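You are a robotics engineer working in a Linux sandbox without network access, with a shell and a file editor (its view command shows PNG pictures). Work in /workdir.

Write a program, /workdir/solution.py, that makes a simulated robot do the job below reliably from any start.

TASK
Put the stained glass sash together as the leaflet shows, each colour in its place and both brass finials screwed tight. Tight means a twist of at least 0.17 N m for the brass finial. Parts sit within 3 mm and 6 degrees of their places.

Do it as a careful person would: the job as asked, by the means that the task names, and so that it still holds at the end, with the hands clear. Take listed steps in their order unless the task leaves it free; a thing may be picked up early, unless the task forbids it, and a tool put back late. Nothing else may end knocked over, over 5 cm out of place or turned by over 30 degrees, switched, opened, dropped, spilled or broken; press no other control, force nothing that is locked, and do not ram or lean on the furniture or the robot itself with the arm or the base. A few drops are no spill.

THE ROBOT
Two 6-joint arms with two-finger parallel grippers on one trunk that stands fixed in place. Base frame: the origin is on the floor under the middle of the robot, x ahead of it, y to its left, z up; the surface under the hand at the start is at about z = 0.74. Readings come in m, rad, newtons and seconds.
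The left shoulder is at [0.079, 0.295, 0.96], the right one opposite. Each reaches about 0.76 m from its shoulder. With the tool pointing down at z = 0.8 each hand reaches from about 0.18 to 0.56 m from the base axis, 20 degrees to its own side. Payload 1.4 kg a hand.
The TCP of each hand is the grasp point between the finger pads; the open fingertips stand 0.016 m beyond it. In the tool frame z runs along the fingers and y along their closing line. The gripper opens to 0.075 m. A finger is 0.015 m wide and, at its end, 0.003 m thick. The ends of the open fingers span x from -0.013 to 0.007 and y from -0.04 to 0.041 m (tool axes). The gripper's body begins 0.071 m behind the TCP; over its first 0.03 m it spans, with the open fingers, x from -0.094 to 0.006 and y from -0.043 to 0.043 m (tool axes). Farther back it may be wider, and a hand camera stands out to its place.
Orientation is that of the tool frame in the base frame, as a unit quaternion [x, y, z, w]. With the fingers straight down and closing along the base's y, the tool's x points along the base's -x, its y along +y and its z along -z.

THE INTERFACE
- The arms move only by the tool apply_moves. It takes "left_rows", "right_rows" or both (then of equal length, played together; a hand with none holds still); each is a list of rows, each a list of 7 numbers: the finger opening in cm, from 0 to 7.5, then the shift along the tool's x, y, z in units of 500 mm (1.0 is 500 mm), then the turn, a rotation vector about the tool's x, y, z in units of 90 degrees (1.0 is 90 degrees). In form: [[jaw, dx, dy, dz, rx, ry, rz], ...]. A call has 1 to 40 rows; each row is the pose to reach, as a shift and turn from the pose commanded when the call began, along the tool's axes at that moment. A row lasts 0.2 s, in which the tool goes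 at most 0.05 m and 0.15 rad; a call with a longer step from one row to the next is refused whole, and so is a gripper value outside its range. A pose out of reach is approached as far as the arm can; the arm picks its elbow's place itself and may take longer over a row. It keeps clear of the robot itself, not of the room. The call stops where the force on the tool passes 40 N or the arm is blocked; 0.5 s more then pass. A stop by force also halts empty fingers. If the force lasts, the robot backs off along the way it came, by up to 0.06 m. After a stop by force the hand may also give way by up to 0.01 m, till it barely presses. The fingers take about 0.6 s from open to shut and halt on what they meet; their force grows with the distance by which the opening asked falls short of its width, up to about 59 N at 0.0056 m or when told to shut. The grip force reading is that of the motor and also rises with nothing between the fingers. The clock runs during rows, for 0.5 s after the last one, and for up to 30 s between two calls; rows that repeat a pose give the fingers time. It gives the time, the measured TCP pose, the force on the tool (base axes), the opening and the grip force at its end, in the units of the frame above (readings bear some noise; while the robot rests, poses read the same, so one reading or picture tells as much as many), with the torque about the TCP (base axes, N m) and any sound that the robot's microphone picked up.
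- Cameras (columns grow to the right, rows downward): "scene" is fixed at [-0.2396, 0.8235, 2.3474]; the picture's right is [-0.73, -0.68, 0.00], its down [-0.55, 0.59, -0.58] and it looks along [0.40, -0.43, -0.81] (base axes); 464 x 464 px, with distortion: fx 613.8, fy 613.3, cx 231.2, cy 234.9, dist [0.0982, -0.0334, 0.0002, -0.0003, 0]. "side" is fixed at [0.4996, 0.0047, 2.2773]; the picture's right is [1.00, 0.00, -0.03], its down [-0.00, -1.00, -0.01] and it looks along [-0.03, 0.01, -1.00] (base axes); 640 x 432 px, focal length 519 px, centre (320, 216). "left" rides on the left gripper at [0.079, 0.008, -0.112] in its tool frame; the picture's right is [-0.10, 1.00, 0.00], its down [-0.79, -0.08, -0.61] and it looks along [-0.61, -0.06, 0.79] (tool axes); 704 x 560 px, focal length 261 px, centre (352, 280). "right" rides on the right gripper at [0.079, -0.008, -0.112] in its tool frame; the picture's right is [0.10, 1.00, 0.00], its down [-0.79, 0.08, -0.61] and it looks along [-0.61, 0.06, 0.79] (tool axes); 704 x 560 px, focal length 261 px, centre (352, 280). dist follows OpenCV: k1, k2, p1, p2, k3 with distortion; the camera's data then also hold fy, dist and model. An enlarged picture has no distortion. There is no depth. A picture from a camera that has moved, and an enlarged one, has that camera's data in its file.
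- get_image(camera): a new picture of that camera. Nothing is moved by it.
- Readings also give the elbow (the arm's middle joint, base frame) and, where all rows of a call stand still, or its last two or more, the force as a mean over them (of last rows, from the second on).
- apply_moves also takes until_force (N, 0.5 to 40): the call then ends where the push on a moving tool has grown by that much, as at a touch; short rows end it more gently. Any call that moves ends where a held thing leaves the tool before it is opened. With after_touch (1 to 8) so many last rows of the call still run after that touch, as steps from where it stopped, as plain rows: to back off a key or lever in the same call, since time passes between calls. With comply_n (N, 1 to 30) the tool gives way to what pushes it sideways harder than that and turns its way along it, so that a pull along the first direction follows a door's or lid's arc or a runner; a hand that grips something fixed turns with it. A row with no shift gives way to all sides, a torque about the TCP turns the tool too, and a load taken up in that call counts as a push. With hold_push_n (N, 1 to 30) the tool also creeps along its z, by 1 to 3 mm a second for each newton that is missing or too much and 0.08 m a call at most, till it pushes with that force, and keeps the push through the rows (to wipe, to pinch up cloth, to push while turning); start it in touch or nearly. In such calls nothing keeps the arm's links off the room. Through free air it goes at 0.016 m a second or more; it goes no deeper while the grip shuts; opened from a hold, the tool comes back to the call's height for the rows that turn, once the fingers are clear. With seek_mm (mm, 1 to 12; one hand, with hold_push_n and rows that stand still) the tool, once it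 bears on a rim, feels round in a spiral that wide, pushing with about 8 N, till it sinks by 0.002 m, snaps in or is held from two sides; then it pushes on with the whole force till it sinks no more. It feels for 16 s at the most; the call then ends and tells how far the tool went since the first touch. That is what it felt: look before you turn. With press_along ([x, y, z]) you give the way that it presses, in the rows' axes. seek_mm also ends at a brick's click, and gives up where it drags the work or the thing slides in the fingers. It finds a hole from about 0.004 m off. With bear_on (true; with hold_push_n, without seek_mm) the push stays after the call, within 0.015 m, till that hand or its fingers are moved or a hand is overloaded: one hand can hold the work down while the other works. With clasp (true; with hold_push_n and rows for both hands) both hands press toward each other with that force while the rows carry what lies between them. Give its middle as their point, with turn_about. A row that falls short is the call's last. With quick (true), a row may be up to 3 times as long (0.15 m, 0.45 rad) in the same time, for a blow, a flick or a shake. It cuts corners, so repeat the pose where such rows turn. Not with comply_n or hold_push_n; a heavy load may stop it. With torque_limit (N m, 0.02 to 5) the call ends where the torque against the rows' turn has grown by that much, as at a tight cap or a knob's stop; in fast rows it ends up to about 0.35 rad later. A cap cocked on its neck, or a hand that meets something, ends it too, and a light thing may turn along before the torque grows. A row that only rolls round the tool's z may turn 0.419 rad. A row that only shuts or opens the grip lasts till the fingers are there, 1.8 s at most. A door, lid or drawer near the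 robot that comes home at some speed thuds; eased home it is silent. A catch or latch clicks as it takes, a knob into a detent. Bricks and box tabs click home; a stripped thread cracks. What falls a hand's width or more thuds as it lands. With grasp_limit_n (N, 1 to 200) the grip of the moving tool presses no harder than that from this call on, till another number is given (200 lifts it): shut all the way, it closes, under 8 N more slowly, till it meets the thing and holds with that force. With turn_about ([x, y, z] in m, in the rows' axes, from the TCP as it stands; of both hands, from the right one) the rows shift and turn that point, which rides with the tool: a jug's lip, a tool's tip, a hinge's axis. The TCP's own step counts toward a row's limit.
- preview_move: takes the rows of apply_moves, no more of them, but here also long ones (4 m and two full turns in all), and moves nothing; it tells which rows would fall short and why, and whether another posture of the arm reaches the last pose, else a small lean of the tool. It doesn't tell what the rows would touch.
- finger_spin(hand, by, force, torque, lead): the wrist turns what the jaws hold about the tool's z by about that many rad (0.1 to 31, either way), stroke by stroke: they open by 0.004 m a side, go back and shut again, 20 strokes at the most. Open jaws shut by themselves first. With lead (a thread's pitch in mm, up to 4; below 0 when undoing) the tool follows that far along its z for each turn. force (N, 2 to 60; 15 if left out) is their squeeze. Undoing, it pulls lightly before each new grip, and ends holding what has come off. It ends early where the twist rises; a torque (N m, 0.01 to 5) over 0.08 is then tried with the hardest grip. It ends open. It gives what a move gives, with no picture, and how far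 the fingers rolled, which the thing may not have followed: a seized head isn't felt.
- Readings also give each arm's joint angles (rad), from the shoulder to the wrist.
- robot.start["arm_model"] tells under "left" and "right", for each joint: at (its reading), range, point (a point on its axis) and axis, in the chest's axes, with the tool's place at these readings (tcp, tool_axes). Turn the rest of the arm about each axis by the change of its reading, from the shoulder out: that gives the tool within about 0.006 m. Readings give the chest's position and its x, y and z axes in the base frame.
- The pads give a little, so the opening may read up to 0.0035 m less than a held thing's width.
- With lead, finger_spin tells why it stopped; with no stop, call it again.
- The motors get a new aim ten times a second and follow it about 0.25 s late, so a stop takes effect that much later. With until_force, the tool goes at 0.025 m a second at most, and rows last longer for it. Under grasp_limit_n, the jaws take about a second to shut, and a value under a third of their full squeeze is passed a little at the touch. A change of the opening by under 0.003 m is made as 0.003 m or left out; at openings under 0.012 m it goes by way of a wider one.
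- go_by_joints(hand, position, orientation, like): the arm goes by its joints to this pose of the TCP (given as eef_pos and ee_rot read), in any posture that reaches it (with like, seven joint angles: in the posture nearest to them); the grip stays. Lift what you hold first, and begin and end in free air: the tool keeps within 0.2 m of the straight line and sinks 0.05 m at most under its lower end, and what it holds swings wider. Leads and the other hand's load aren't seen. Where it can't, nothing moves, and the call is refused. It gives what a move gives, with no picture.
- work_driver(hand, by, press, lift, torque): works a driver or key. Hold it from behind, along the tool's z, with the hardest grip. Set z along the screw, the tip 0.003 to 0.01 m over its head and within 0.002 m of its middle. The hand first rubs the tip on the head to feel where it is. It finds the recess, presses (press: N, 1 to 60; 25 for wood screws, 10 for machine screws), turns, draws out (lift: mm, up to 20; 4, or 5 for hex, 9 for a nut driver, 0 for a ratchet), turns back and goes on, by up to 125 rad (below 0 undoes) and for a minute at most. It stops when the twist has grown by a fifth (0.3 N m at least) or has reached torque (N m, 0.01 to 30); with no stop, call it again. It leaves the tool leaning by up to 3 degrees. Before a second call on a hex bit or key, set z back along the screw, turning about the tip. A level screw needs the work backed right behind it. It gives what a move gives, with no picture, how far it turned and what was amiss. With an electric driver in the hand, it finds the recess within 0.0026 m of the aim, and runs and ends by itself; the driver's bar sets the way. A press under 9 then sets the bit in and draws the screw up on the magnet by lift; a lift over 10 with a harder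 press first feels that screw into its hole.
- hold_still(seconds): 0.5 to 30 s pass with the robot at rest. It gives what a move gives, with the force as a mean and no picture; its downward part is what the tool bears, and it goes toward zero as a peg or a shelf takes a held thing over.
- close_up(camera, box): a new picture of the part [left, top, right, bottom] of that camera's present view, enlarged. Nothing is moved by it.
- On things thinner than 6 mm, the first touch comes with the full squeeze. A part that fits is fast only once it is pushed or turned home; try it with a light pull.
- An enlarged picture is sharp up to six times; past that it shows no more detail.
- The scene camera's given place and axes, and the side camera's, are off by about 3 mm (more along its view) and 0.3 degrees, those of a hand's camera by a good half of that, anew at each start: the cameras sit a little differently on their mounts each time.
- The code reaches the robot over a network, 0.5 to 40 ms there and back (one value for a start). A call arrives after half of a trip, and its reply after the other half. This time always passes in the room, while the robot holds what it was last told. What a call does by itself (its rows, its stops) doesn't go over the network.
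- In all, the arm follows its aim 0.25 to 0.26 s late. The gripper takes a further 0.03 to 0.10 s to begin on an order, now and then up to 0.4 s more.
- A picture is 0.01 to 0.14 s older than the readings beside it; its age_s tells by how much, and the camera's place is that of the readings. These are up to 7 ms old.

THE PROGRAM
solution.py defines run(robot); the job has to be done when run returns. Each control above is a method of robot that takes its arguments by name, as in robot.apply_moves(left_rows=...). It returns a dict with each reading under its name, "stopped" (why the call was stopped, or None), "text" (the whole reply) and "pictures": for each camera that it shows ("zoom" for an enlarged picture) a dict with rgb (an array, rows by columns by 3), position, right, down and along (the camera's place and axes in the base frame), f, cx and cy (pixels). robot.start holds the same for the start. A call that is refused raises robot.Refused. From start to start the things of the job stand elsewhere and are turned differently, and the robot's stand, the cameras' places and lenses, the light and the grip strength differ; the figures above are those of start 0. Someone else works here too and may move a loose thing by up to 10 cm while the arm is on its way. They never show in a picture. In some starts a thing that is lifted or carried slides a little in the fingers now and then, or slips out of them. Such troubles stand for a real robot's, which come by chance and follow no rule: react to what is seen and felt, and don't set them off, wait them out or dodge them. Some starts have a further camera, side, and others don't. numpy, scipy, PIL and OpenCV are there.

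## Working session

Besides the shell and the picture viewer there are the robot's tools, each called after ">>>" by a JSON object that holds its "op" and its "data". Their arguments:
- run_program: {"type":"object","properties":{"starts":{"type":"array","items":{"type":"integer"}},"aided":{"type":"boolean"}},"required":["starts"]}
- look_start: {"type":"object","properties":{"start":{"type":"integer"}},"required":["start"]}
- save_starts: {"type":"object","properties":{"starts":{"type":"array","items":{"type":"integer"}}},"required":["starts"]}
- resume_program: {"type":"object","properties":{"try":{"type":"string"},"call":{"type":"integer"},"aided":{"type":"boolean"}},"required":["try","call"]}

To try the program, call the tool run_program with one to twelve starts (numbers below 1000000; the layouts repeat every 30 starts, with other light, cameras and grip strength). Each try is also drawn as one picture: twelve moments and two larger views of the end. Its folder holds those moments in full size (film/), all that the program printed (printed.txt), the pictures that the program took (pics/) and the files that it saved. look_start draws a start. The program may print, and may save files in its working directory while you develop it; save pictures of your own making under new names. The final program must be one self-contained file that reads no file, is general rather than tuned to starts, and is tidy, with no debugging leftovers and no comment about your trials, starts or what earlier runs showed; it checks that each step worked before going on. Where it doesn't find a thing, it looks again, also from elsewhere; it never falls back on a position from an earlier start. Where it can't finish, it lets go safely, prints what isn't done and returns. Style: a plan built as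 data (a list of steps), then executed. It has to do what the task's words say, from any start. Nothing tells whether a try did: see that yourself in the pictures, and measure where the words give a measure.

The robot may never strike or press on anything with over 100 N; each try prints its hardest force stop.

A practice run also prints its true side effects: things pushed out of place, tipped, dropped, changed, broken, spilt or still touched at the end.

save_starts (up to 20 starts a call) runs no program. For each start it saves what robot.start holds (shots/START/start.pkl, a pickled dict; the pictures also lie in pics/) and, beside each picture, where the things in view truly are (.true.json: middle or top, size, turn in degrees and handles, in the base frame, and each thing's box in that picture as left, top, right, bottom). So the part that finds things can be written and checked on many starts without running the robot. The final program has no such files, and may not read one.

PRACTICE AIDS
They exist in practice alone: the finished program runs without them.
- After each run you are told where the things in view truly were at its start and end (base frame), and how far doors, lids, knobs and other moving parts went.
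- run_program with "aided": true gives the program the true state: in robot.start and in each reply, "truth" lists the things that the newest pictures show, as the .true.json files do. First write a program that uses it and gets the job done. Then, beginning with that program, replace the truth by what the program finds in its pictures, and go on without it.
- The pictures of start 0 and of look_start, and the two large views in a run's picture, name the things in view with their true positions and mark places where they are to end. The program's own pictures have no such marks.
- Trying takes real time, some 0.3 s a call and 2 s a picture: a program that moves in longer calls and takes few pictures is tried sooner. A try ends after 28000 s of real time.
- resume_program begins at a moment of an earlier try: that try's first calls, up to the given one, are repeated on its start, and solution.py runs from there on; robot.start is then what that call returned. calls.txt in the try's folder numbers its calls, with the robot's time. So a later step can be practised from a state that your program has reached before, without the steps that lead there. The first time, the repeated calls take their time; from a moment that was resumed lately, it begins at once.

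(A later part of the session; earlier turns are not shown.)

```bash
cd /workdir; cat src/i_plan.py
```

```text
# ---------------------------------------------------------------------------------------------------------------------
# The steps of the leaflet. A part's seat lies at x along the frame and z above the table. The other numbers are heights
# over the seat: at 'entry' the part first meets the frame, at 'inside' it can't catch on anything any more, and from
# 'fall' on it may be let go, where the wedge-shaped fingers can't follow it down between the uprights. All in mm.
# A finial's seat is the start of its thread.

Step = namedtuple("Step", "kind x z entry inside fall")
RAIL_SURFACE, THREAD = STILE_TOP + 20, 5.8
STEPS = [
    *[Step("upright", x, 9, 17, 9, 0) for x in (-MORTISE_X, MORTISE_X)],
    *[Step(colour + " pane", x, 26, 137, 129, 48) for colour, x in (("blue", BAY_X), ("red", 0), ("blue", -BAY_X))],
    *[Step("cross bar", x, 86.7, 76.3, 68, 30) for x in (-BAY_X, 0, BAY_X)],
    *[Step(colour + " pane", x, 97.4, 65.6, 58, 0) for colour, x in (("yellow", BAY_X), ("green", 0), ("yellow", -BAY_X))],
    Step("head rail", 0, STILE_TOP, 32, 3.5, 0),
    *[Step("finial", x, RAIL_SURFACE + THREAD, 6.2, 2.7, 0) for x in (-STUD_X, STUD_X)],
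]
SHELVING = Step("any part", 0, 0, 16, 7, 0)


def seat_of(step, height=0.0):
    return shift([step.x * MM, 0, step.z * MM + height])


def twists_of(kind):
    """The turns about the upright axis that leave a part as it is."""
    return turn(Z, np.arange(0, 360, 15 if kind == "finial" else 180) * DEG)


# ---------------------------------------------------------------------------------------------------------------------
# Planning, on tables of poses: which hand takes a part and how, and what has to be moved first to bring it in reach.

Carry = namedtuple("Carry", "body arm grasp goal cost holder", defaults=[None])
Placed = namedtuple("Placed", "shape name")
LEAST_GAPS = np.array([2.5, 2.5, 1, -0.5]) * MM
LEVEL_LOADS, FIXTURES = ("frame", "rack"), ("rack", "block", "leaflet")
ON_ITS_SIDE = shift(38 * MM * Z) @ turn(Z, [0, 0, np.pi, np.pi]) @ turn(Y, 2 * [np.pi / 2, -np.pi / 2]) @ shift(-32 * MM * Z)
SHELVES = {"upright": "block", **{name + " pane": "rack" for name in GLASS}}


def on_its_side(part, T):
    return SHELVES.get(part.kind) == "rack" and abs(T[2, 0]) > 0.9


def ways_to_raise(part, T):
    """The grasps for a fallen part and its stances in a slot. A pane can be pinched off the table only by its long edges,
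    and so comes to stand on a short one; from there it can be turned by a corner."""
    if part.kind == "upright":
        return GRASPS["lying upright"], twists_of(part.kind)
    return (GRASPS["lying pane"], ON_ITS_SIDE) if abs(T[2, 1]) > 0.8 else (GRASPS["standing pane"], twists_of(part.kind))


def slides(body, grasp):
    """Whether a load is slid over the table, as the grasp couldn't hold it level."""
    return body.kind in LEVEL_LOADS and grasp.widths < 0.025


def arrives(move, site):
    return np.allclose(move.goal[:3, 3], site[:3, 3])


def ways_to_lay(kind, T):
    """The rests in which a part may be set down, the better first. A bar on its side can be turned far enough to fall flat."""
    rest = rest_of(kind, T)
    if kind == "finial" and rest[2, 2] < -0.1:
        return [FINIAL_LYING, rest]
    if kind in ("cross bar", "head rail") and abs(rest[2, 2]) < 0.5:
        return [*turn(X, np.array([15, 42]) * DEG * rest[2, 1]), rest]
    return [rest]


def lift_of(body):
    return 0.024 if isinstance(body.carrier, Body) else 0.008


def riders(standing, body):
    """A body and what it carries, as far as the plan hasn't taken that off."""
    return [b for b, T in standing.items() if b is body or isinstance(b, Body) and b.rides_on(body)
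            and np.allclose(inverse(standing[body]) @ T, inverse(body.pose()) @ b.pose(), atol=0.01)]


def moved(standing, body, T):
    """The poses after a body has been put at T, along with what it carries."""
    return {**standing, **{b: T @ inverse(standing[body]) @ standing[b] for b in riders(standing, body)}}


def without(standing, *bodies):
    gone = [b for body in bodies for b in riders(standing, body)]
    return {b: T for b, T in standing.items() if b not in gone}


def swept(body, start, goal):
    """The room that a body needs to slide from one pose to another."""
    return {Placed(body.shape, (body, k)): T for k, T in enumerate(between(start, goal, 5))}


def elbow_room(body, T):
    """The room that a hand needs round a small part."""
    spot = shift([*apply(T, [body.shape.centre])[0, :2], TABLE_Z])
    return {Placed(SHAPES["rack"], (body, k)): spot @ turn(Z, k * np.pi / 2) for k in (0, 1)}


def is_near(body, standing, others, distance):
    return gaps(apply(standing[body], body.shape.skin)[None], 0, others)[0] < distance


def built_before(step):
    """The frame and the parts that are in it when a step begins, in the frame's axes."""
    return {Placed(SHAPES["frame"], None): np.eye(4), **{Placed(SHAPES[s.kind], s): seat_of(s) for s in STEPS[:STEPS.index(step)]}}


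def lowest_heights(step, grasps, opening):
    """For each grasp (in the seat's axes), how near to the seat the hand can bring the part; infinite if not near enough."""
    heights = np.r_[np.arange(0, step.fall + 1, 2), np.linspace(step.fall + 8, step.entry + 20, 3)] * MM
    built, hand = built_before(step), hand_balls(opening)
    free = np.ones(len(grasps), bool)
    lowest = np.full(len(grasps), np.inf)
    for height in heights[::-1]:
        free[free] = gaps(apply(seat_of(step, height) @ grasps[free], hand[:, :3]), hand[:, 3], built) > 1.5 * MM
        lowest[free & (height <= step.fall * MM)] = height
    return lowest


def stroke_angles(arm, seat):
    """The longest clockwise run of angles, 200 degrees at the most, at which a hand can hold a finial on its stud."""
    angles = np.arange(360, -360, -5) * DEG
    q = arm.solve(seat @ shift([[-THREAD * MM * Z], [0.03 * Z]]) @ turn(Z, angles) @ FINIAL_GRASP)
    able = np.flatnonzero(np.isfinite(posture_costs(q)).all(axis=0))
    run = max(np.split(able, np.flatnonzero(np.diff(able) > 1) + 1), key=len)
    spare = max(0, len(run) - 41) // 2
    return angles[run[spare:len(run) - spare]]


class Planner:
    """Its variety is raised after a failure, so that other ways get their turn; its least gap is lowered where it finds no way."""

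    def __init__(self, scene, frame):
        self.scene, self.frame, self.falls, self.seats, self.site = scene, frame, {}, {}, np.eye(4)
        self.random, self.variety, self.least_gap = np.random.default_rng(0), 0.0, LEAST_GAPS[0]

    def reach_costs(self, arm, T, grasps, standing, lift, costs, enough):
        """Adds to each grasp's cost that of taking or leaving a body at T, and of lifting it from there. The cheapest grasps are
        checked till enough of them are found free; the cost of all others is infinite."""
        tools, checked = T @ grasps.poses, np.full(len(costs), np.inf)
        able = np.flatnonzero(np.isfinite(costs) & (tools[:, 2, 2] < -0.3))
        out = way_out(tools[able])
        q = arm.solve(shift(np.array([0 * out, 0.02 * out, 0.045 * out, 0 * out + lift * Z])) @ tools[able])
        costs = costs[able] + posture_costs(q).max(axis=0)
        order = np.argsort(costs)[:np.isfinite(costs).sum()]
        for k in np.split(order, range(enough, len(order), 30)):
            for postures in (q[:1], q[1:]):
                if len(k):
                    openings = np.tile(grasps.openings[able[k]], len(postures))
                    gap = hand_gaps(arm, postures[:, k].reshape(-1, 6), openings, standing, 2 * MM).reshape(-1, len(k)).min(axis=0)
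                    costs[k] += 150 * np.maximum(0, 6 * MM - gap)
                    k = k[gap > self.least_gap]
            checked[able[k]] = costs[k]
            if np.isfinite(checked).sum() >= enough:
                break
        return checked

    def taking_costs(self, arm, body, grasps, standing, costs, enough):
        costs = costs + self.random.uniform(0, self.variety, len(costs))
        return self.reach_costs(arm, standing[body], grasps, standing, lift_of(body), costs, enough)

    def seat_costs(self, arm, step, site):
        """The cost of each twist and grasp of the part for setting it into the frame at that site."""
        grasps = GRASPS[step.kind]
        poses, square = twists_of(step.kind)[:, None] @ grasps.poses, ~grasps.rough
        if step not in self.falls:
            self.falls[step] = np.full(poses.shape[:2], np.inf)
            falls = lowest_heights(step, poses[:, square].reshape(-1, 4, 4), grasps.widths[square].max() + 4 * MM)
            self.falls[step][:, square] = falls.reshape(len(poses), -1)
        if not np.array_equal(site, self.site):
            self.site, self.seats = site, {}
        if (arm, step) not in self.seats:
            liking = {"upright": 8 * grasps.points[:, 2], "finial": grasps.poses[:, 2, 2] + 1}
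            costs = grasps.costs + liking.get(step.kind, 0) + 80 * self.falls[step]
            able = np.isfinite(costs)
            heights = np.array([self.falls[step][able], np.full(able.sum(), (step.entry + 22) * MM)])
            q = arm.solve(site @ shift(heights[..., None] * Z) @ seat_of(step) @ poses[able], margin=1.3)
            costs[able] += posture_costs(q).max(axis=0) + 0.1 * np.nan_to_num(np.abs(q[0, :, 4] - np.pi / 2))
            self.seats[arm, step] = costs
        return self.seats[arm, step]

    def fitting(self, step, part, standing):
        """The best way to take a part and set it into the frame, or None."""
        site, grasps, twists, ways = standing[self.frame], GRASPS[part.kind], twists_of(part.kind), []
        for arm in self.scene.arms:
            costs = self.seat_costs(arm, step, site)
            least = costs.min(axis=0)
            costs = costs + self.taking_costs(arm, part, grasps, standing, least, 4) - np.where(np.isfinite(least), least, 0)
            twist, k = np.unravel_index(np.argsort(costs, axis=None)[:min(16, np.isfinite(costs).sum())], costs.shape)
            if len(k):
                q = arm.solve(site @ seat_of(step, step.entry * MM) @ twists[twist] @ grasps.poses[k], margin=0)
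                free = hand_gaps(arm, q, grasps.widths[k], without(standing, part)) > 0
                ways += [Carry(part, arm, chosen(grasps, j), seat_of(step) @ twists[i], costs[i, j], self.frame)
                         for i, j in zip(twist[free], k[free])]
        return min(ways, key=lambda way: way.cost, default=None)

    def level_path(self, arm, body, grasp, standing, goal):
        """Poses along which a heavy body can be carried level to the goal, or None."""
        start, others = standing[body], without(standing, body)
        load, step, share = load_points(self.scene, body), as_twist(inverse(start) @ goal), np.linspace(0, 1, 25)
        leads = (1, 2, 0.5) if abs(step[5]) > 0.3 else (1,)
        for height, lead in itertools.product((0.001,) if slides(body, grasp) else (0.008, 0.045, 0.07, 0.1), leads):
            poses = shift(height * Z) @ start @ shift(np.outer(share, step[:3])) @ turn(Z, share ** lead * step[5])
            q = arm.solve(poses @ grasp.poses)
            if np.isnan(q).any() or np.abs(np.diff(q, axis=0)).max() > 0.5:
                continue
            room = np.minimum(gaps(apply(poses, load), 0, others), hand_gaps(arm, q, grasp.widths, others, 0.02))
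            if np.all(room > np.minimum(0.012, np.minimum(room[0] + 0.03 * share, room[-1] + 0.03 * share[::-1]) - 3 * MM)):
                return poses
        return None

    def carrying(self, body, standing, goals, worth=lambda goal: 0, grasps=None, enough=1):
        """The best way to carry a body to one of the first few goals that will do; worth(goal) is the cost of leaving it there."""
        grasps, takes, found = grasps or GRASPS[body.kind], [], []
        for arm in self.scene.arms:
            costs = self.taking_costs(arm, body, grasps, standing, grasps.costs, 40)
            able = np.flatnonzero(np.isfinite(costs))
            if len(able) and len(goals):
                q = arm.solve(goals[:, None] @ grasps.poses[able[::1 + len(able) * len(goals) // 8000]])
                takes.append((arm, costs, np.isfinite(posture_costs(q)).any(axis=1)))
        for k in np.flatnonzero(np.any([reach for _, _, reach in takes] or [[False]], axis=0))[:50]:
            after, ways = moved(standing, body, goals[k]), []
            for arm, costs, reach in takes:
                total = self.reach_costs(arm, goals[k], grasps, after, 0.02, costs, 6) if reach[k] else []
                ways += [Carry(body, arm, chosen(grasps, j), goals[k], total[j]) for j in np.flatnonzero(np.isfinite(total))]
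            further = worth(goals[k]) if ways else np.inf
            for way in sorted(ways, key=lambda way: way.cost)[:8] if np.isfinite(further) else []:
                if body.kind not in LEVEL_LOADS or self.level_path(way.arm, body, way.grasp, standing, way.goal) is not None:
                    found.append(way._replace(cost=way.cost + further))
                    break
            if len(found) >= enough:
                break
        return min(found, key=lambda way: way.cost, default=None)

    def free_places(self, body, rest, worlds):
        """Poses on the table that keep clear of everything in each of these worlds; the handier ones first."""
        spots = grid(np.arange(0.24, 0.62, 0.02), np.arange(-0.56, 0.57, 0.02), [TABLE_Z - apply(rest, body.shape.skin)[:, 2].min()])
        goals = (shift(spots) @ turn(Z, self.random.uniform(0, 2 * np.pi, (4, len(spots))))).reshape(-1, 4, 4) @ rest
        points = apply(goals, body.shape.skin[::1 + len(body.shape.skin) // 30])
        points[..., 2] = TABLE_Z + 4 * MM
        room = np.min([gaps(points, 0.02, without(world, body)) + 0.02 for world in worlds], axis=0)
        reach = np.min([np.abs(np.linalg.norm(goals[:, :2, 3] - arm_base(hand)[:2], axis=1) - 0.37) for hand in SIDE], axis=0)
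        costs = 4 * reach - 20 * room + np.abs(goals[:, 1, 3]) + self.random.uniform(0, 0.4, len(goals))
        usable = np.flatnonzero((room > 0.022) & (self.scene.inside_table(points).min(axis=1) > 0.03))
        return goals[usable[np.argsort(costs[usable])]]

    def errand(self, step, part, now, later, reserved):
        """A move, to be made now, that brings a part nearer to being fitted when the table looks as it will later."""
        def fitted_from(goal):
            way = self.fitting(step, part, {**later, part: goal})
            return way.cost if way else np.inf

        def taken_from(goal):
            return min(self.taking_costs(arm, part, grasps, {**now, part: goal}, square_costs, 2).min() for arm in fitters)

        grasps = GRASPS[part.kind]
        square_costs = np.where(grasps.rough, np.inf, grasps.costs)
        fitters = [arm for arm in self.scene.arms if np.isfinite(self.seat_costs(arm, step, later[self.frame])).any()]
        for worlds, worth in (([now, {**later, **reserved}], fitted_from), ([now], taken_from)):
            for rest in ways_to_lay(part.kind, now[part]):
                goals = self.free_places(part, rest, worlds)
                near = [np.linalg.norm(goals[:, :2, 3] - arm_base(arm.hand)[:2], axis=1) < 0.53 for arm in fitters]
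                move = self.carrying(part, now, goals[np.any(near, axis=0)], lambda goal: worth(at_rest(part.kind, goal)), enough=3)
                if move:
                    return move
        return None

    def shelving(self, step, part, standing):
        """The best way to stand a fallen part in a free slot from which it can be fitted, or first turned; or None."""
        (grasps, stances), ways = ways_to_raise(part, standing[part]), []
        slots = [(holder, slot) for holder in self.scene.all(SHELVES[part.kind]) for _, slot in CONTENTS[holder.kind]
                 if gaps(apply(standing[holder] @ slot, [[0, 0, 0.03]])[None], 0, without(standing, part))[0] > 0]
        for arm in self.scene.arms:
            costs = self.taking_costs(arm, part, grasps, standing, grasps.costs, 60)
            for (holder, slot), stance in itertools.product(slots, stances) if np.isfinite(costs).any() else []:
                after = {**standing, part: standing[holder] @ slot @ stance}
                total = self.reach_costs(arm, after[part], grasps, after, 0.04, costs, 1)
                if np.isfinite(total).any():
                    ways.append((Carry(part, arm, chosen(grasps, total.argmin()), slot @ stance, total.min(), holder), after))
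        return next((way for way, after in sorted(ways, key=lambda pair: pair[0].cost)
                     if self.fitting(step, part, after) or on_its_side(part, after[part]) and self.shelving(step, part, after)), None)

    def raising(self, step, part, now):
        """A move for a pane or an upright that has fallen: it is stood in a slot, or it or its block is first put where that can be done."""
        def putting(body, rest, grasps):
            def shelved_from(goal):
                way = self.shelving(step, part, {**now, body: goal})
                return way.cost if way else np.inf

            return self.carrying(body, now, self.free_places(body, rest, [now]), shelved_from, grasps)

        rest = rest_of(part.kind, now[part])
        blocks = [block for block in self.scene.all("block") if part.kind == "upright" and len(riders(now, block)) == 1]
        return (self.shelving(step, part, now) or putting(part, rest, ways_to_raise(part, rest)[0])
                or next((putting(block, np.eye(4), None) for block in blocks), None))

    def station(self, rack, jobs, standing):
        """The nearest place for a rack from which its panes can be fitted with ease, or else the first few of them."""
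        nearer, aside, yaw = grid(np.arange(0, 0.22, 0.01), np.arange(-0.09, 0.091, 0.015), (-0.25, 0, 0.25)).T
        order = np.argsort(np.hypot(nearer, 1.3 * aside) + 0.1 * np.abs(yaw))
        goals = (shift(np.column_stack([-nearer, aside, 0 * yaw])) @ standing[rack] @ turn(Z, yaw))[order]
        points, start, others = apply(goals, rack.shape.skin[::4]), apply(standing[rack], rack.shape.skin[::4]), without(standing, rack)
        on_the_way = np.min([gaps(start + share * (points - start), 0, others) for share in (0.25, 0.5, 0.75)], axis=0)
        goals = goals[(gaps(points, 0, others) > 0.015) & (on_the_way > 0.012) & (self.scene.inside_table(points).min(axis=1) > 0.02)]
        easy = []
        for step, pane in jobs:
            able = {arm: np.isfinite(self.seat_costs(arm, step, standing[self.frame])).any(axis=0) for arm in self.scene.arms}
            easy.append(np.any([(posture_costs(arm.solve(goals[:, None] @ pane.relative() @ GRASPS[pane.kind].poses[k][::1 + k.sum() // 20]))
                                 < 0.1).any(axis=1) for arm, k in able.items()], axis=0))
        for count in range(len(jobs), 0, -1):
            for goal in goals[np.all(easy[:count], axis=0)][:60:2]:
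                if all(self.fitting(step, pane, moved(standing, rack, goal)) for step, pane in jobs[:count]):
                    return goal
        return None

    def sliding(self, rack, standing, goals):
        """A way to slide a rack to one of the goals; where its cleats are out of reach, to draw it nearer by the top of a pane."""
        hooks, T = GRASPS["hooked pane"], standing[rack]
        hooks = chosen(hooks, gaps(apply(T, hooks.points)[:, None], 0, standing) < 0)
        nearer = T @ shift(np.outer((0.07, 0.055, 0.04), -np.sign(T[0, 1]) * Y))
        nearer = nearer[gaps(apply(nearer, rack.shape.skin), 0, without(standing, rack)) > 0.01]
        far = goals[0, 0, 3] < T[0, 3] - 0.04
        return self.carrying(rack, standing, goals) or far and self.carrying(rack, standing, nearer, grasps=hooks)

    def jobs(self, steps, standing):
        """Gives each step its part: of a kind, the farther left a part stands, the farther left its seat."""
        parts = {}
        for kind in {step.kind for step in steps}:
            loose = sorted((body for body in self.scene.all(kind) if body.carrier is not self.frame), key=lambda b: standing[b][1, 3])
            parts.update(zip(sorted((step for step in steps if step.kind == kind), key=lambda step: step.x), loose))
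        return [(step, parts[step]) for step in steps]

    def heavy_move(self, body, goal, now):
        """A way to bring a rack or the frame to its goal, or part of the way where no one grasp will do."""
        def clear(goals):
            return goals[gaps(apply(goals, body.shape.skin), 0, without(now, body)) > 8 * MM]

        if not len(clear(goal[None])):
            return None
        if body is not self.frame:
            return self.sliding(body, now, goal[None])
        goals = goal @ twists_of("frame")[:1 + (len(riders(now, body)) == 1)]
        way = min(map(as_twist, inverse(now[body]) @ goals), key=lambda twist: abs(twist[5]))
        stages = now[body] @ [as_pose(way * np.repeat(shares, 3)) for shares in grid((0.7, 0.5, 0.3), (0.5, 0, 1))]
        return self.carrying(body, now, goals, enough=2) or np.linalg.norm(way[:3]) > 0.15 and self.carrying(body, now, clear(stages))

    def spare_blocks(self, standing):
        """The block isn't needed any more once both uprights are in the frame."""
        def is_in(upright):
            return np.allclose((inverse(standing[self.frame]) @ standing[upright])[1:3, 3], [0, STEPS[0].z * MM], atol=0.01)

        return self.scene.all("block") if all(map(is_in, self.scene.all("upright"))) else []

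    def targets(self, site, jobs, now):
        """Where the frame and the racks have to go, as far as they aren't there, and the room to be kept free for that."""
        targets, reserved, bare = {}, {}, without(now, *[part for _, part in jobs if not part.carrier])
        if not np.allclose(site, now[self.frame]):
            targets[self.frame] = reserved[Placed(self.frame.shape, (self.frame, None))] = site
            way = self.heavy_move(self.frame, site, bare)
            if way and (slides(self.frame, way.grasp) or not arrives(way, site)):
                reserved.update(swept(self.frame, now[self.frame], way.goal))
        bare = moved(bare, self.frame, site)
        for rack in self.scene.all("rack"):
            panes = [(step, pane) for step, pane in jobs if pane.carrier is rack and not on_its_side(pane, now[pane])]
            if all(self.fitting(step, pane, without(bare, *self.scene.all("block"))) for step, pane in panes):
                continue
            goal = self.station(rack, panes, bare)
            if self.spare_blocks(now) and (goal is None or not self.heavy_move(rack, goal, bare)):
                goal = self.station(rack, panes, without(bare, *self.spare_blocks(now)))
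            if goal is not None:
                targets[rack] = goal
                reserved.update(swept(rack, now[rack], goal))
        return targets, reserved

    def next_move(self, site, jobs, now, targets, reserved, given_up):
        """The light things are moved first, while the middle of the table is free. One that can't be taken is given up
        till its neighbours have made room."""
        later = now
        for body, goal in targets.items():
            later = moved(later, body, goal)
        for block in self.spare_blocks(now):
            if is_near(block, now, reserved, 0.012):
                return self.carrying(block, now, self.free_places(block, np.eye(4), [now, {**later, **reserved}]))
        for step, part in jobs:
            loose = part not in given_up and (not part.carrier or on_its_side(part, now[part]))
            if loose and (is_near(part, now, reserved, 0.014) or not self.fitting(step, part, later)):
                move = self.raising(step, part, now) if part.kind in SHELVES else self.errand(step, part, now, later, reserved)
                if not move:
                    given_up.add(part)
                    reserved.update(elbow_room(part, now[part]))
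                return move or self.next_move(site, jobs, now, targets, reserved, given_up)
            later = {**later, part: site @ seat_of(step)}
        return next(filter(None, (self.heavy_move(body, goal, now) for body, goal in reversed(targets.items()))), None)

    def preparation(self, site, jobs, now):
        """The moves that make room and bring the parts in reach and the frame to the site, and the table after them."""
        (targets, reserved), moves, given_up = self.targets(site, jobs, now), [], set()
        while len(moves) < 16 and (move := self.next_move(site, jobs, now, targets, reserved, given_up)):
            moves.append(move)
            goal = now[move.holder] @ move.goal if move.holder else at_rest(move.body.kind, move.goal)
            now = moved(now, move.body, site if arrives(move, site) and move.body is self.frame else goal)
            if move.body is self.frame and not arrives(move, site):
                targets, reserved = self.targets(site, jobs, now)
            elif move.body.kind != "rack" or not move.grasp.rough:
                targets.pop(move.body, None)
                reserved = {key: T for key, T in reserved.items() if key.name[0] is not move.body}
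            given_up = {part for _, part in jobs if sum(other.body is part for other in moves) > 2}
        return moves, now

    def rehearse(self, site, jobs, now):
        """The moves to be made now for a site, and how many steps stay in doubt even if more is moved when their turn comes."""
        (moves, now), doubtful = self.preparation(site, jobs, now), 0
        if not np.allclose(site, now[self.frame]):
            return moves, len(jobs)
        for number, (step, part) in enumerate(jobs):
            if not self.fitting(step, part, now):
                now = self.preparation(site, jobs[number:], now)[1] if number else now
                doubtful += 0.01 if self.fitting(step, part, now) else 1
            now = {**now, part: site @ seat_of(step)}
        return moves, doubtful

    def sites(self, standing):
        """Places for the frame, the most promising first."""
        x, y, yaw = grid(np.arange(0.33, 0.455, 0.01), np.arange(-0.1, 0.101, 0.0125), np.arange(70, 111, 10) * DEG).T
        sites = shift(np.column_stack([x, y, 0 * x + TABLE_Z])) @ turn(Z, yaw)
        points = apply(sites, self.frame.shape.skin[self.frame.shape.skin[:, 2] < 0.01][::2])
        costs = 12 * np.abs(x - 0.37) + 6 * np.abs(y) + 1.5 * np.abs(yaw - np.pi / 2)
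        costs[self.scene.inside_table(points).min(axis=1) < 0.02] = np.inf
        for body, T in without(standing, self.frame).items():
            if body.carrier is None:
                room = gaps(points, 0.02, {body: T}) + 0.02
                costs += np.where(room < 0.012, np.inf, 30 * (0.05 - room)) if body.kind in FIXTURES else 0.4 * (room < 0.012) + 0.3 * (room < 0.035)
        tried = np.zeros((0, 3))
        for k in np.argsort(costs)[:np.isfinite(costs).sum()]:
            if np.all(np.linalg.norm((tried - [x[k], y[k], yaw[k]]) * [1, 1, 0.12], axis=1) > 0.024):
                tried = np.vstack([tried, [x[k], y[k], yaw[k]]])
                yield sites[k]

    def serves(self, site, steps):
        """Whether the seats of these steps are in reach with the frame at that site, and the finials can be turned there."""
        arms = self.scene.arms
        return (all(any(len(stroke_angles(arm, site @ seat_of(step))) > 15 for arm in arms) for step in STEPS[-2:])
                and all(any(np.isfinite(self.seat_costs(arm, step, site)).any() for arm in arms) for step in steps))

    def best_preparation(self, steps, earlier_site):
        """A site for the frame, and the moves that make things ready for these steps there. The frame stays if it can."""
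        now, plans, errors = self.scene.poses(), [], shift([[0, 0, 0], [0.005, 0.005, 0], [0.005, -0.005, 0]])
        sites = itertools.chain((site for site in (now[self.frame], earlier_site) if self.serves(site, steps)),
                                (site for site in self.sites(now) if all(self.serves(T, steps) for T in errors @ site)))
        for site in itertools.islice(sites, 8):
            moves, doubtful = self.rehearse(site, self.jobs(steps, now), now)
            plans.append((doubtful, site, moves))
            if doubtful < 1:
                break
        if not plans:
            raise Trouble("there is no room for the frame")
        return min(plans, key=lambda plan: plan[0])[1:]
```

```bash
cd /workdir; cat src/j_survey.py src/l_main.py
```

```text
# ---------------------------------------------------------------------------------------------------------------------
# Finding the things on the table.

THINGS = ["frame", "rack", "rack", "block", "head rail"] + 3 * ["cross bar"] + 2 * ["finial"]
LOOKOUTS = np.array([[0.1, -0.3, 1.7, 1.5, np.pi / 2, 0], [0.6, 0, 1.45, 1.5, np.pi / 2, 0], [-0.1, 0.45, 1, 1.5, np.pi / 2, -0.5],
                     [-0.75, 0.3, 1.1, 1.5, np.pi / 2, -0.9], [0.9, 0.4, 1.05, 1.5, np.pi / 2, -0.5],
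                     [-0.3, 0.5, 0.95, 1.5, np.pi / 2, 0.6], [0.3, 0.5, 0.95, 1.5, np.pi / 2, 0.4],
                     [-0.35, 0.05, 1.35, 1.5, np.pi / 2, -0.2]])
LIKELY, PROVEN = 0.35, 0.38
BOXES = set(RESTS) - {"finial"}


class Surveyor(Hands):
    def __init__(self, robot):
        super().__init__(robot)
        self.groups, self.missing, self.marks, self.random = [], [], [], np.random.default_rng(0)
        for kind in THINGS:
            base = Body(self.scene.filter, kind, None, np.eye(4), doubt(0, 0))
            self.groups.append([base] + [Body(self.scene.filter, name, base, local, doubt([1, 0.4, 0.2], [1.2, 0.4, 1]))
                                         for name, local in CONTENTS.get(kind, [])])
        self.blank, self.lookouts = self.scene.save(), LOOKOUTS

    def lose(self, body):
        """Takes a body out of the scene, with all that it carries, to be searched for."""
        group = [body] + [other for other in self.scene.bodies if other.carrier is body]
        self.scene.bodies = [other for other in self.scene.bodies if other not in group]
        self.missing.append(group)

    def overview(self, arm):
        """A whole view from a hand's camera, fitted to the known bodies, and the materials of its pixels; None if it doesn't fit."""
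        view, before = self.picture(arm.camera), self.scene.save()
        if arm.camera.table_colour is None:
            arm.camera.table_colour = table_colour(view)
        supports = fit(self.scene, [view], self.scene.bodies)
        if supports and np.median(list(supports.values())) < PROVEN:
            self.scene.restore(before)
            return view, None
        labels = materials_in(view)
        self.marks.append(at_points(view, labels, SPOTS, UNKNOWN))
        trusted = np.array(self.marks[min(2, len(self.marks) // 3):])
        self.scene.table = ConvexHull(largest_patch((trusted == TABLE).any(axis=0))[:, :2]).equations
        return view, labels

    def adopt(self, group, views, guesses, needed):
        """Adds a group to the scene if, from one of the guesses (a pose and its doubt), enough of its edges are found."""
        scene, base, before, results = self.scene, group[0], self.scene.save(), []
        for guess in guesses:
            base.put(None, *guess)
            base.jog(60, 12)
            for pane in group[1:] if base.kind == "rack" else []:
                pane.kind = glass_of(views[-1], materials_in(views[-1]), pane.pose())
            scene.bodies += group
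            supports = fit(scene, views, group, within=min(0.012, base.shape.radius / 12))
            results.append((min(supports.get(base, 0), np.mean([supports.get(body, 0) for body in group])), scene.save()))
            scene.restore(before)
        share, after = max(results, key=lambda result: result[0])
        if share > needed:
            scene.restore(after)
            self.missing.remove(group)
        return share > needed

    def prove(self, template, view, T, fallen):
        """Looks closely whether a group rests at a likely pose. A fallen part has to fit better, as it may lean a little instead."""
        scene, group, kind = self.scene, template.group, template.group[0].kind
        if not in_sight(scene, view, apply(T, np.vstack([points for _, points in template.inner]))):
            return False
        close = self.picture(view.camera, apply(T, template.corners))
        if template.radius < 0.05:
            labels, rests = materials_in(close), RESTS[kind] if fallen else [template.rest]
            guesses = [Template(group, rest).refined(scene, close, labels, T) @ rest for rest in rests]
        else:
            guesses = T @ turn(Z, [0, np.pi][:1 + (kind == "upright")]) @ template.rest
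        guesses = [(at_rest(kind, guess), doubt(0, 0)) for guess in guesses]
        proven = self.adopt(group, [view, close], guesses, PROVEN + 0.12 * (fallen and kind in BOXES))
        if proven and kind == "finial":
            with contextlib.suppress(Lost):
                self.locate(group, [view.camera.carrier])
        return proven

    def hunt(self, group, view, labels):
        """For a part that may stand or lean anyhow: where a stray patch could be it, both cameras look there. Tells whether they did."""
        scene, (part,), patch = self.scene, group, stray_patch(self.scene, view, labels, group[0].shape.material)
        if len(patch) < 100:
            return False
        sightings = [sighting(scene, view, labels, part.shape.material, patch)]
        T, score = covering_pose(scene, sightings, part.shape, self.random)
        if score < LIKELY:
            return False
        part.put(None, T)
        scene.bodies.append(part)
        try:
            eyes = self.watch_any(part)
        finally:
            scene.bodies.remove(part)
        overviews = [(view, labels) for view, labels in map(self.overview, eyes) if labels is not None]
        sightings += [sighting(scene, view, labels, part.shape.material, view.project(corners(part))[0]) for view, labels in overviews]
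        T, score = covering_pose(scene, sightings, part.shape, self.random)
        if overviews and score > LIKELY:
            views = [self.picture(view.camera, apply(T, part.shape.box)) for view, _ in overviews]
            self.adopt(group, views, [(guess, doubt(4, 5)) for guess in look_alikes(part.kind, T)], PROVEN)
        return True

    def look_for_missing(self, arm, fallen):
        """Searches a hand's view for what is missing; what has fallen may lie in any way."""
        view, labels = self.overview(arm)
        if labels is None:
            return
        absent = set()
        for group in list(self.missing):
            kind = group[0].kind
            for rest in RESTS.get(kind, [np.eye(4)])[:None if fallen else 1] if kind not in absent else []:
                template = Template(group, rest)
                found = template.search(self.scene, view, labels) if template.radius > 0.05 or self.scene.bodies else []
                if any(score > LIKELY and self.prove(template, view, T, fallen) for score, T in found):
                    break
            else:
                absent.add(kind)
        for group in self.missing if fallen else []:
            if group[0].kind in BOXES and self.hunt(group, view, labels):
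                break

    def look_round(self, least, fallen):
        """Looks from one place after another till nothing is missing."""
        for number, (posture, arm) in enumerate(itertools.product(self.lookouts, self.arms)):
            if number >= least and not self.missing:
                return
            self.travel(arm, posture)
            self.look_for_missing(arm, fallen)
        if self.missing:
            self.lookouts = LOOKOUTS + self.random.uniform(-1, 1, LOOKOUTS.shape) * [0.2, 0.05, 0.1, 0, 0.15, 0.5]
            raise Trouble("not found: " + ", ".join(group[0].kind for group in self.missing))

    def survey(self):
        """Finds the table, the things on it and the leaflet's stand, which hides a patch of the table."""
        self.scene.restore(self.blank)
        self.missing, self.marks, self.scene.table = list(self.groups), [], None
        self.look_round(8, False)
        marks = np.array(self.marks[2:])
        patch = largest_patch((marks == PAPER).any(axis=0) & (marks != TABLE).all(axis=0) & (self.scene.inside_table(SPOTS) > 0))
        if len(patch) > 50:
            hull = ConvexHull(patch[:, :2])
            front = np.argmin(np.ptp(patch[hull.simplices, 1], axis=1) * hull.equations[:, 0])
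            yaw = np.arctan2(hull.equations[front, 0], -hull.equations[front, 1])
            T = shift(patch[hull.simplices[front, 0]]) @ turn(Z, yaw)
            x, y, _ = apply(inverse(T), patch).T
            self.scene.add("leaflet", None, T @ shift((x[y < 0.04].min() + x[y < 0.04].max()) / 2 * X), doubt(0, 0))


# ---------------------------------------------------------------------------------------------------------------------
# The job: its tasks, what is done when one of them fails, and the plan.

Task = namedtuple("Task", "words action arguments")
ATTEMPTS = 12


class Builder(Worker):
    def __init__(self, robot):
        super().__init__(robot)
        self.site, self.seated = np.eye(4), {}

    def open_steps(self):
        return [step for step in STEPS if step not in self.seated or self.seated[step].carrier is not self.frame]

    def prepare(self):
        """Brings the frame to where the hands reach its seats, and the parts to where they can be taken. Where a rough grasp
        leaves a thing isn't known beforehand, so the rest is then planned anew."""
        for _ in range(8):
            self.site, moves = self.planner.best_preparation(self.open_steps(), self.site)
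            for move in moves:
                if move.holder:
                    self.transfer(move, SHELVING)
                else:
                    self.carry(move)
                if move.grasp.rough:
                    break
            else:
                return

    def fetch(self, step):
        """The way to take a step's part and set it in; where there is none, things are moved first."""
        for gap in LEAST_GAPS:
            standing, self.planner.least_gap = self.scene.poses(), gap
            parts = [part for other, part in self.planner.jobs(self.open_steps(), standing) if other.kind == step.kind]
            way = next(filter(None, (self.planner.fitting(step, part, standing) for part in parts)), None)
            if way:
                return way
            self.prepare()
        raise Trouble(f"no hand can bring the {step.kind} to its seat")

    def sits(self, step):
        T = inverse(seat_of(step)) @ self.seated[step].relative()
        return np.linalg.norm(T[:2, 3]) < 2.5 * MM and T[2, 3] < 2.5 * MM and T[2, 2] > np.cos(5 * DEG)

    def install(self, step):
        """Sets a part into the frame and sees that it sits there. One that was left stuck is drawn out and set in again."""
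        if step in self.open_steps():
            way = self.fetch(step)
            self.seated[step] = way.body
        else:
            part = self.seated[step]
            self.locate([part], self.watch_any(part), leeway=1.5)
            way = not self.sits(step) and self.planner.fitting(step, part, self.scene.poses())
        if way:
            self.transfer(way, step)
        if not self.sits(step):
            raise Trouble(f"the {step.kind} doesn't sit in its place")

    def tighten(self, step):
        self.screw(step, self.seated[step])

    def put_back(self, body):
        """Brings a rack or the block back to where it stood, in stages if need be."""
        home = self.origins[body][1]
        x, y, yaw = grid(*[np.arange(-0.03, 0.031, 0.006)] * 2, (0, -0.2, 0.2)).T
        order = np.argsort(np.hypot(x, y) + 0.03 * np.abs(yaw))
        goals = (home @ shift(np.column_stack([x, y, 0 * x])) @ turn(Z, yaw))[order[np.hypot(x, y)[order] < 0.031]]
        for gap in LEAST_GAPS:
            away, standing, self.planner.least_gap = as_twist(inverse(home) @ body.pose()), self.scene.poses(), gap
            if np.linalg.norm(away[:3]) < 0.04 and abs(away[5]) < 24 * DEG:
                return
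            way = self.planner.carrying(body, standing, goals) or self.planner.carrying(body, standing, between(home, body.pose(), 8)[:5])
            if way:
                self.carry(way)
        raise Trouble(f"the {body} isn't back in its place")

    def tidy(self):
        for body in self.scene.all("rack") + self.scene.all("block"):
            if body in self.origins:
                self.put_back(body)
        for arm in self.arms:
            self.travel(arm, REST)

    def put_away(self, arm, body):
        """Gets rid of what a hand holds: back into its holder, or onto the table."""
        holder, local = self.whereabouts[body][-1]
        if body.kind in LEVEL_LOADS:
            return self.set_down(arm, at_rest(body.kind, body.pose()) @ inverse(body.relative()), arm.width + 16 * MM)
        self.extract(arm, body)
        if holder:
            try:
                return self.insert(Fitting(SHELVING, arm, body, holder, local))
            except Lost:
                self.extract(arm, body)
        places = self.planner.free_places(body, rest_of(body.kind, local) if not holder else np.eye(4), [self.scene.poses()])
        tools = np.vstack([local[None][:not holder], places[:300]]) @ inverse(body.relative())
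        q = arm.solve(shift([[[0, 0, 0]], [[0, 0, 0.02]]]) @ tools, margin=0.5)
        for k in np.flatnonzero(~np.isnan(q).any(axis=(0, 2))):
            if hand_gaps(arm, q[:, k], arm.width + 16 * MM, self.scene.poses([body]), 3 * MM).min() > 0:
                self.travel(arm, q[1, k])
                return self.set_down(arm, tools[k], arm.width + 16 * MM)
        raise Trouble(f"there is no place to put the {body}")

    def refind(self, body, places):
        """Looks for a body in the places where it may be, and failing that all over the table."""
        for carrier, local in places:
            body.put(carrier, local, doubt(1, 1) * bool(carrier))
            eyes = self.watch_any(body)
            try:
                if eyes:
                    return self.locate([body], eyes, leeway=1.5, needed=PROVEN / SEEN_WELL)
            except Lost:
                pass
        self.lose(body)

    def recover(self, trouble):
        """Empties and frees the hands, and finds again what has been moved or dropped."""
        lost = {}
        if isinstance(trouble, Lost) and not isinstance(trouble.body.carrier, Arm):
            lost = {body: [(body.carrier, body.relative())] for body in (trouble.body.carrier, trouble.body) if body}
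        for arm in self.arms:
            body = self.scene.held(arm)
            if body:
                if body.kind != "rack":
                    arm.grip(0)
                if arm.width > EMPTY:
                    self.put_away(arm, body)
                    continue
                arm.burden, lost[body] = [], self.whereabouts.pop(body)
                body.put(*lost[body][-1], doubt(1, 1))
            if hand_gaps(arm, arm.q[None], 0, self.scene.poses())[0] < 0.012:
                arm.grip(max(arm.jaw, arm.width + 10 * MM * (arm.jaw == 0)))
                self.withdraw(arm, way_out(arm.pose()))
        for body, places in lost.items():
            if body in self.scene.bodies:
                self.refind(body, places)
        self.look_round(0, True)

    def achieve(self, task):
        """Tries a task, and again after each failure has been dealt with. Tells whether it got done."""
        trouble = None
        for attempt in range(ATTEMPTS):
            try:
                if trouble:
                    self.recover(trouble)
                self.planner.variety = min(0.4 * attempt, 1.5)
                task.action(self, *task.arguments)
                return True
            except (Trouble, ValueError, IndexError) as failure:
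                trouble = failure
                print(f"Couldn't {task.words} yet: {trouble}.")
        return False

    def give_up(self):
        """Lets go of what is still held and clears the hands, as far as that can be done safely."""
        self.missing = []
        self.achieve(Task("empty the hands", Builder.recover, [None]))
        self.achieve(PLAN[-1])


PLAN = [
    Task("find the parts", Builder.survey, []),
    Task("bring the frame and the parts in reach", Builder.prepare, []),
    *[Task(f"set in the {step.kind} at {step.x} mm", Builder.install, [step]) for step in STEPS if step.kind != "finial"],
    *[Task(f"{words} the finial at {step.x} mm", action, [step]) for step in STEPS if step.kind == "finial"
      for words, action in (("put on", Builder.install), ("tighten", Builder.tighten))],
    Task("put the racks back and clear the hands", Builder.tidy, []),
]


def run(robot):
    builder = Builder(robot)
    for number, task in enumerate(PLAN):
        if not builder.achieve(task):
            builder.give_up()
            print("Not done:", "; ".join(task.words for task in PLAN[number:]))
            return
    print("The sash is put together and both finials are tight.")
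```

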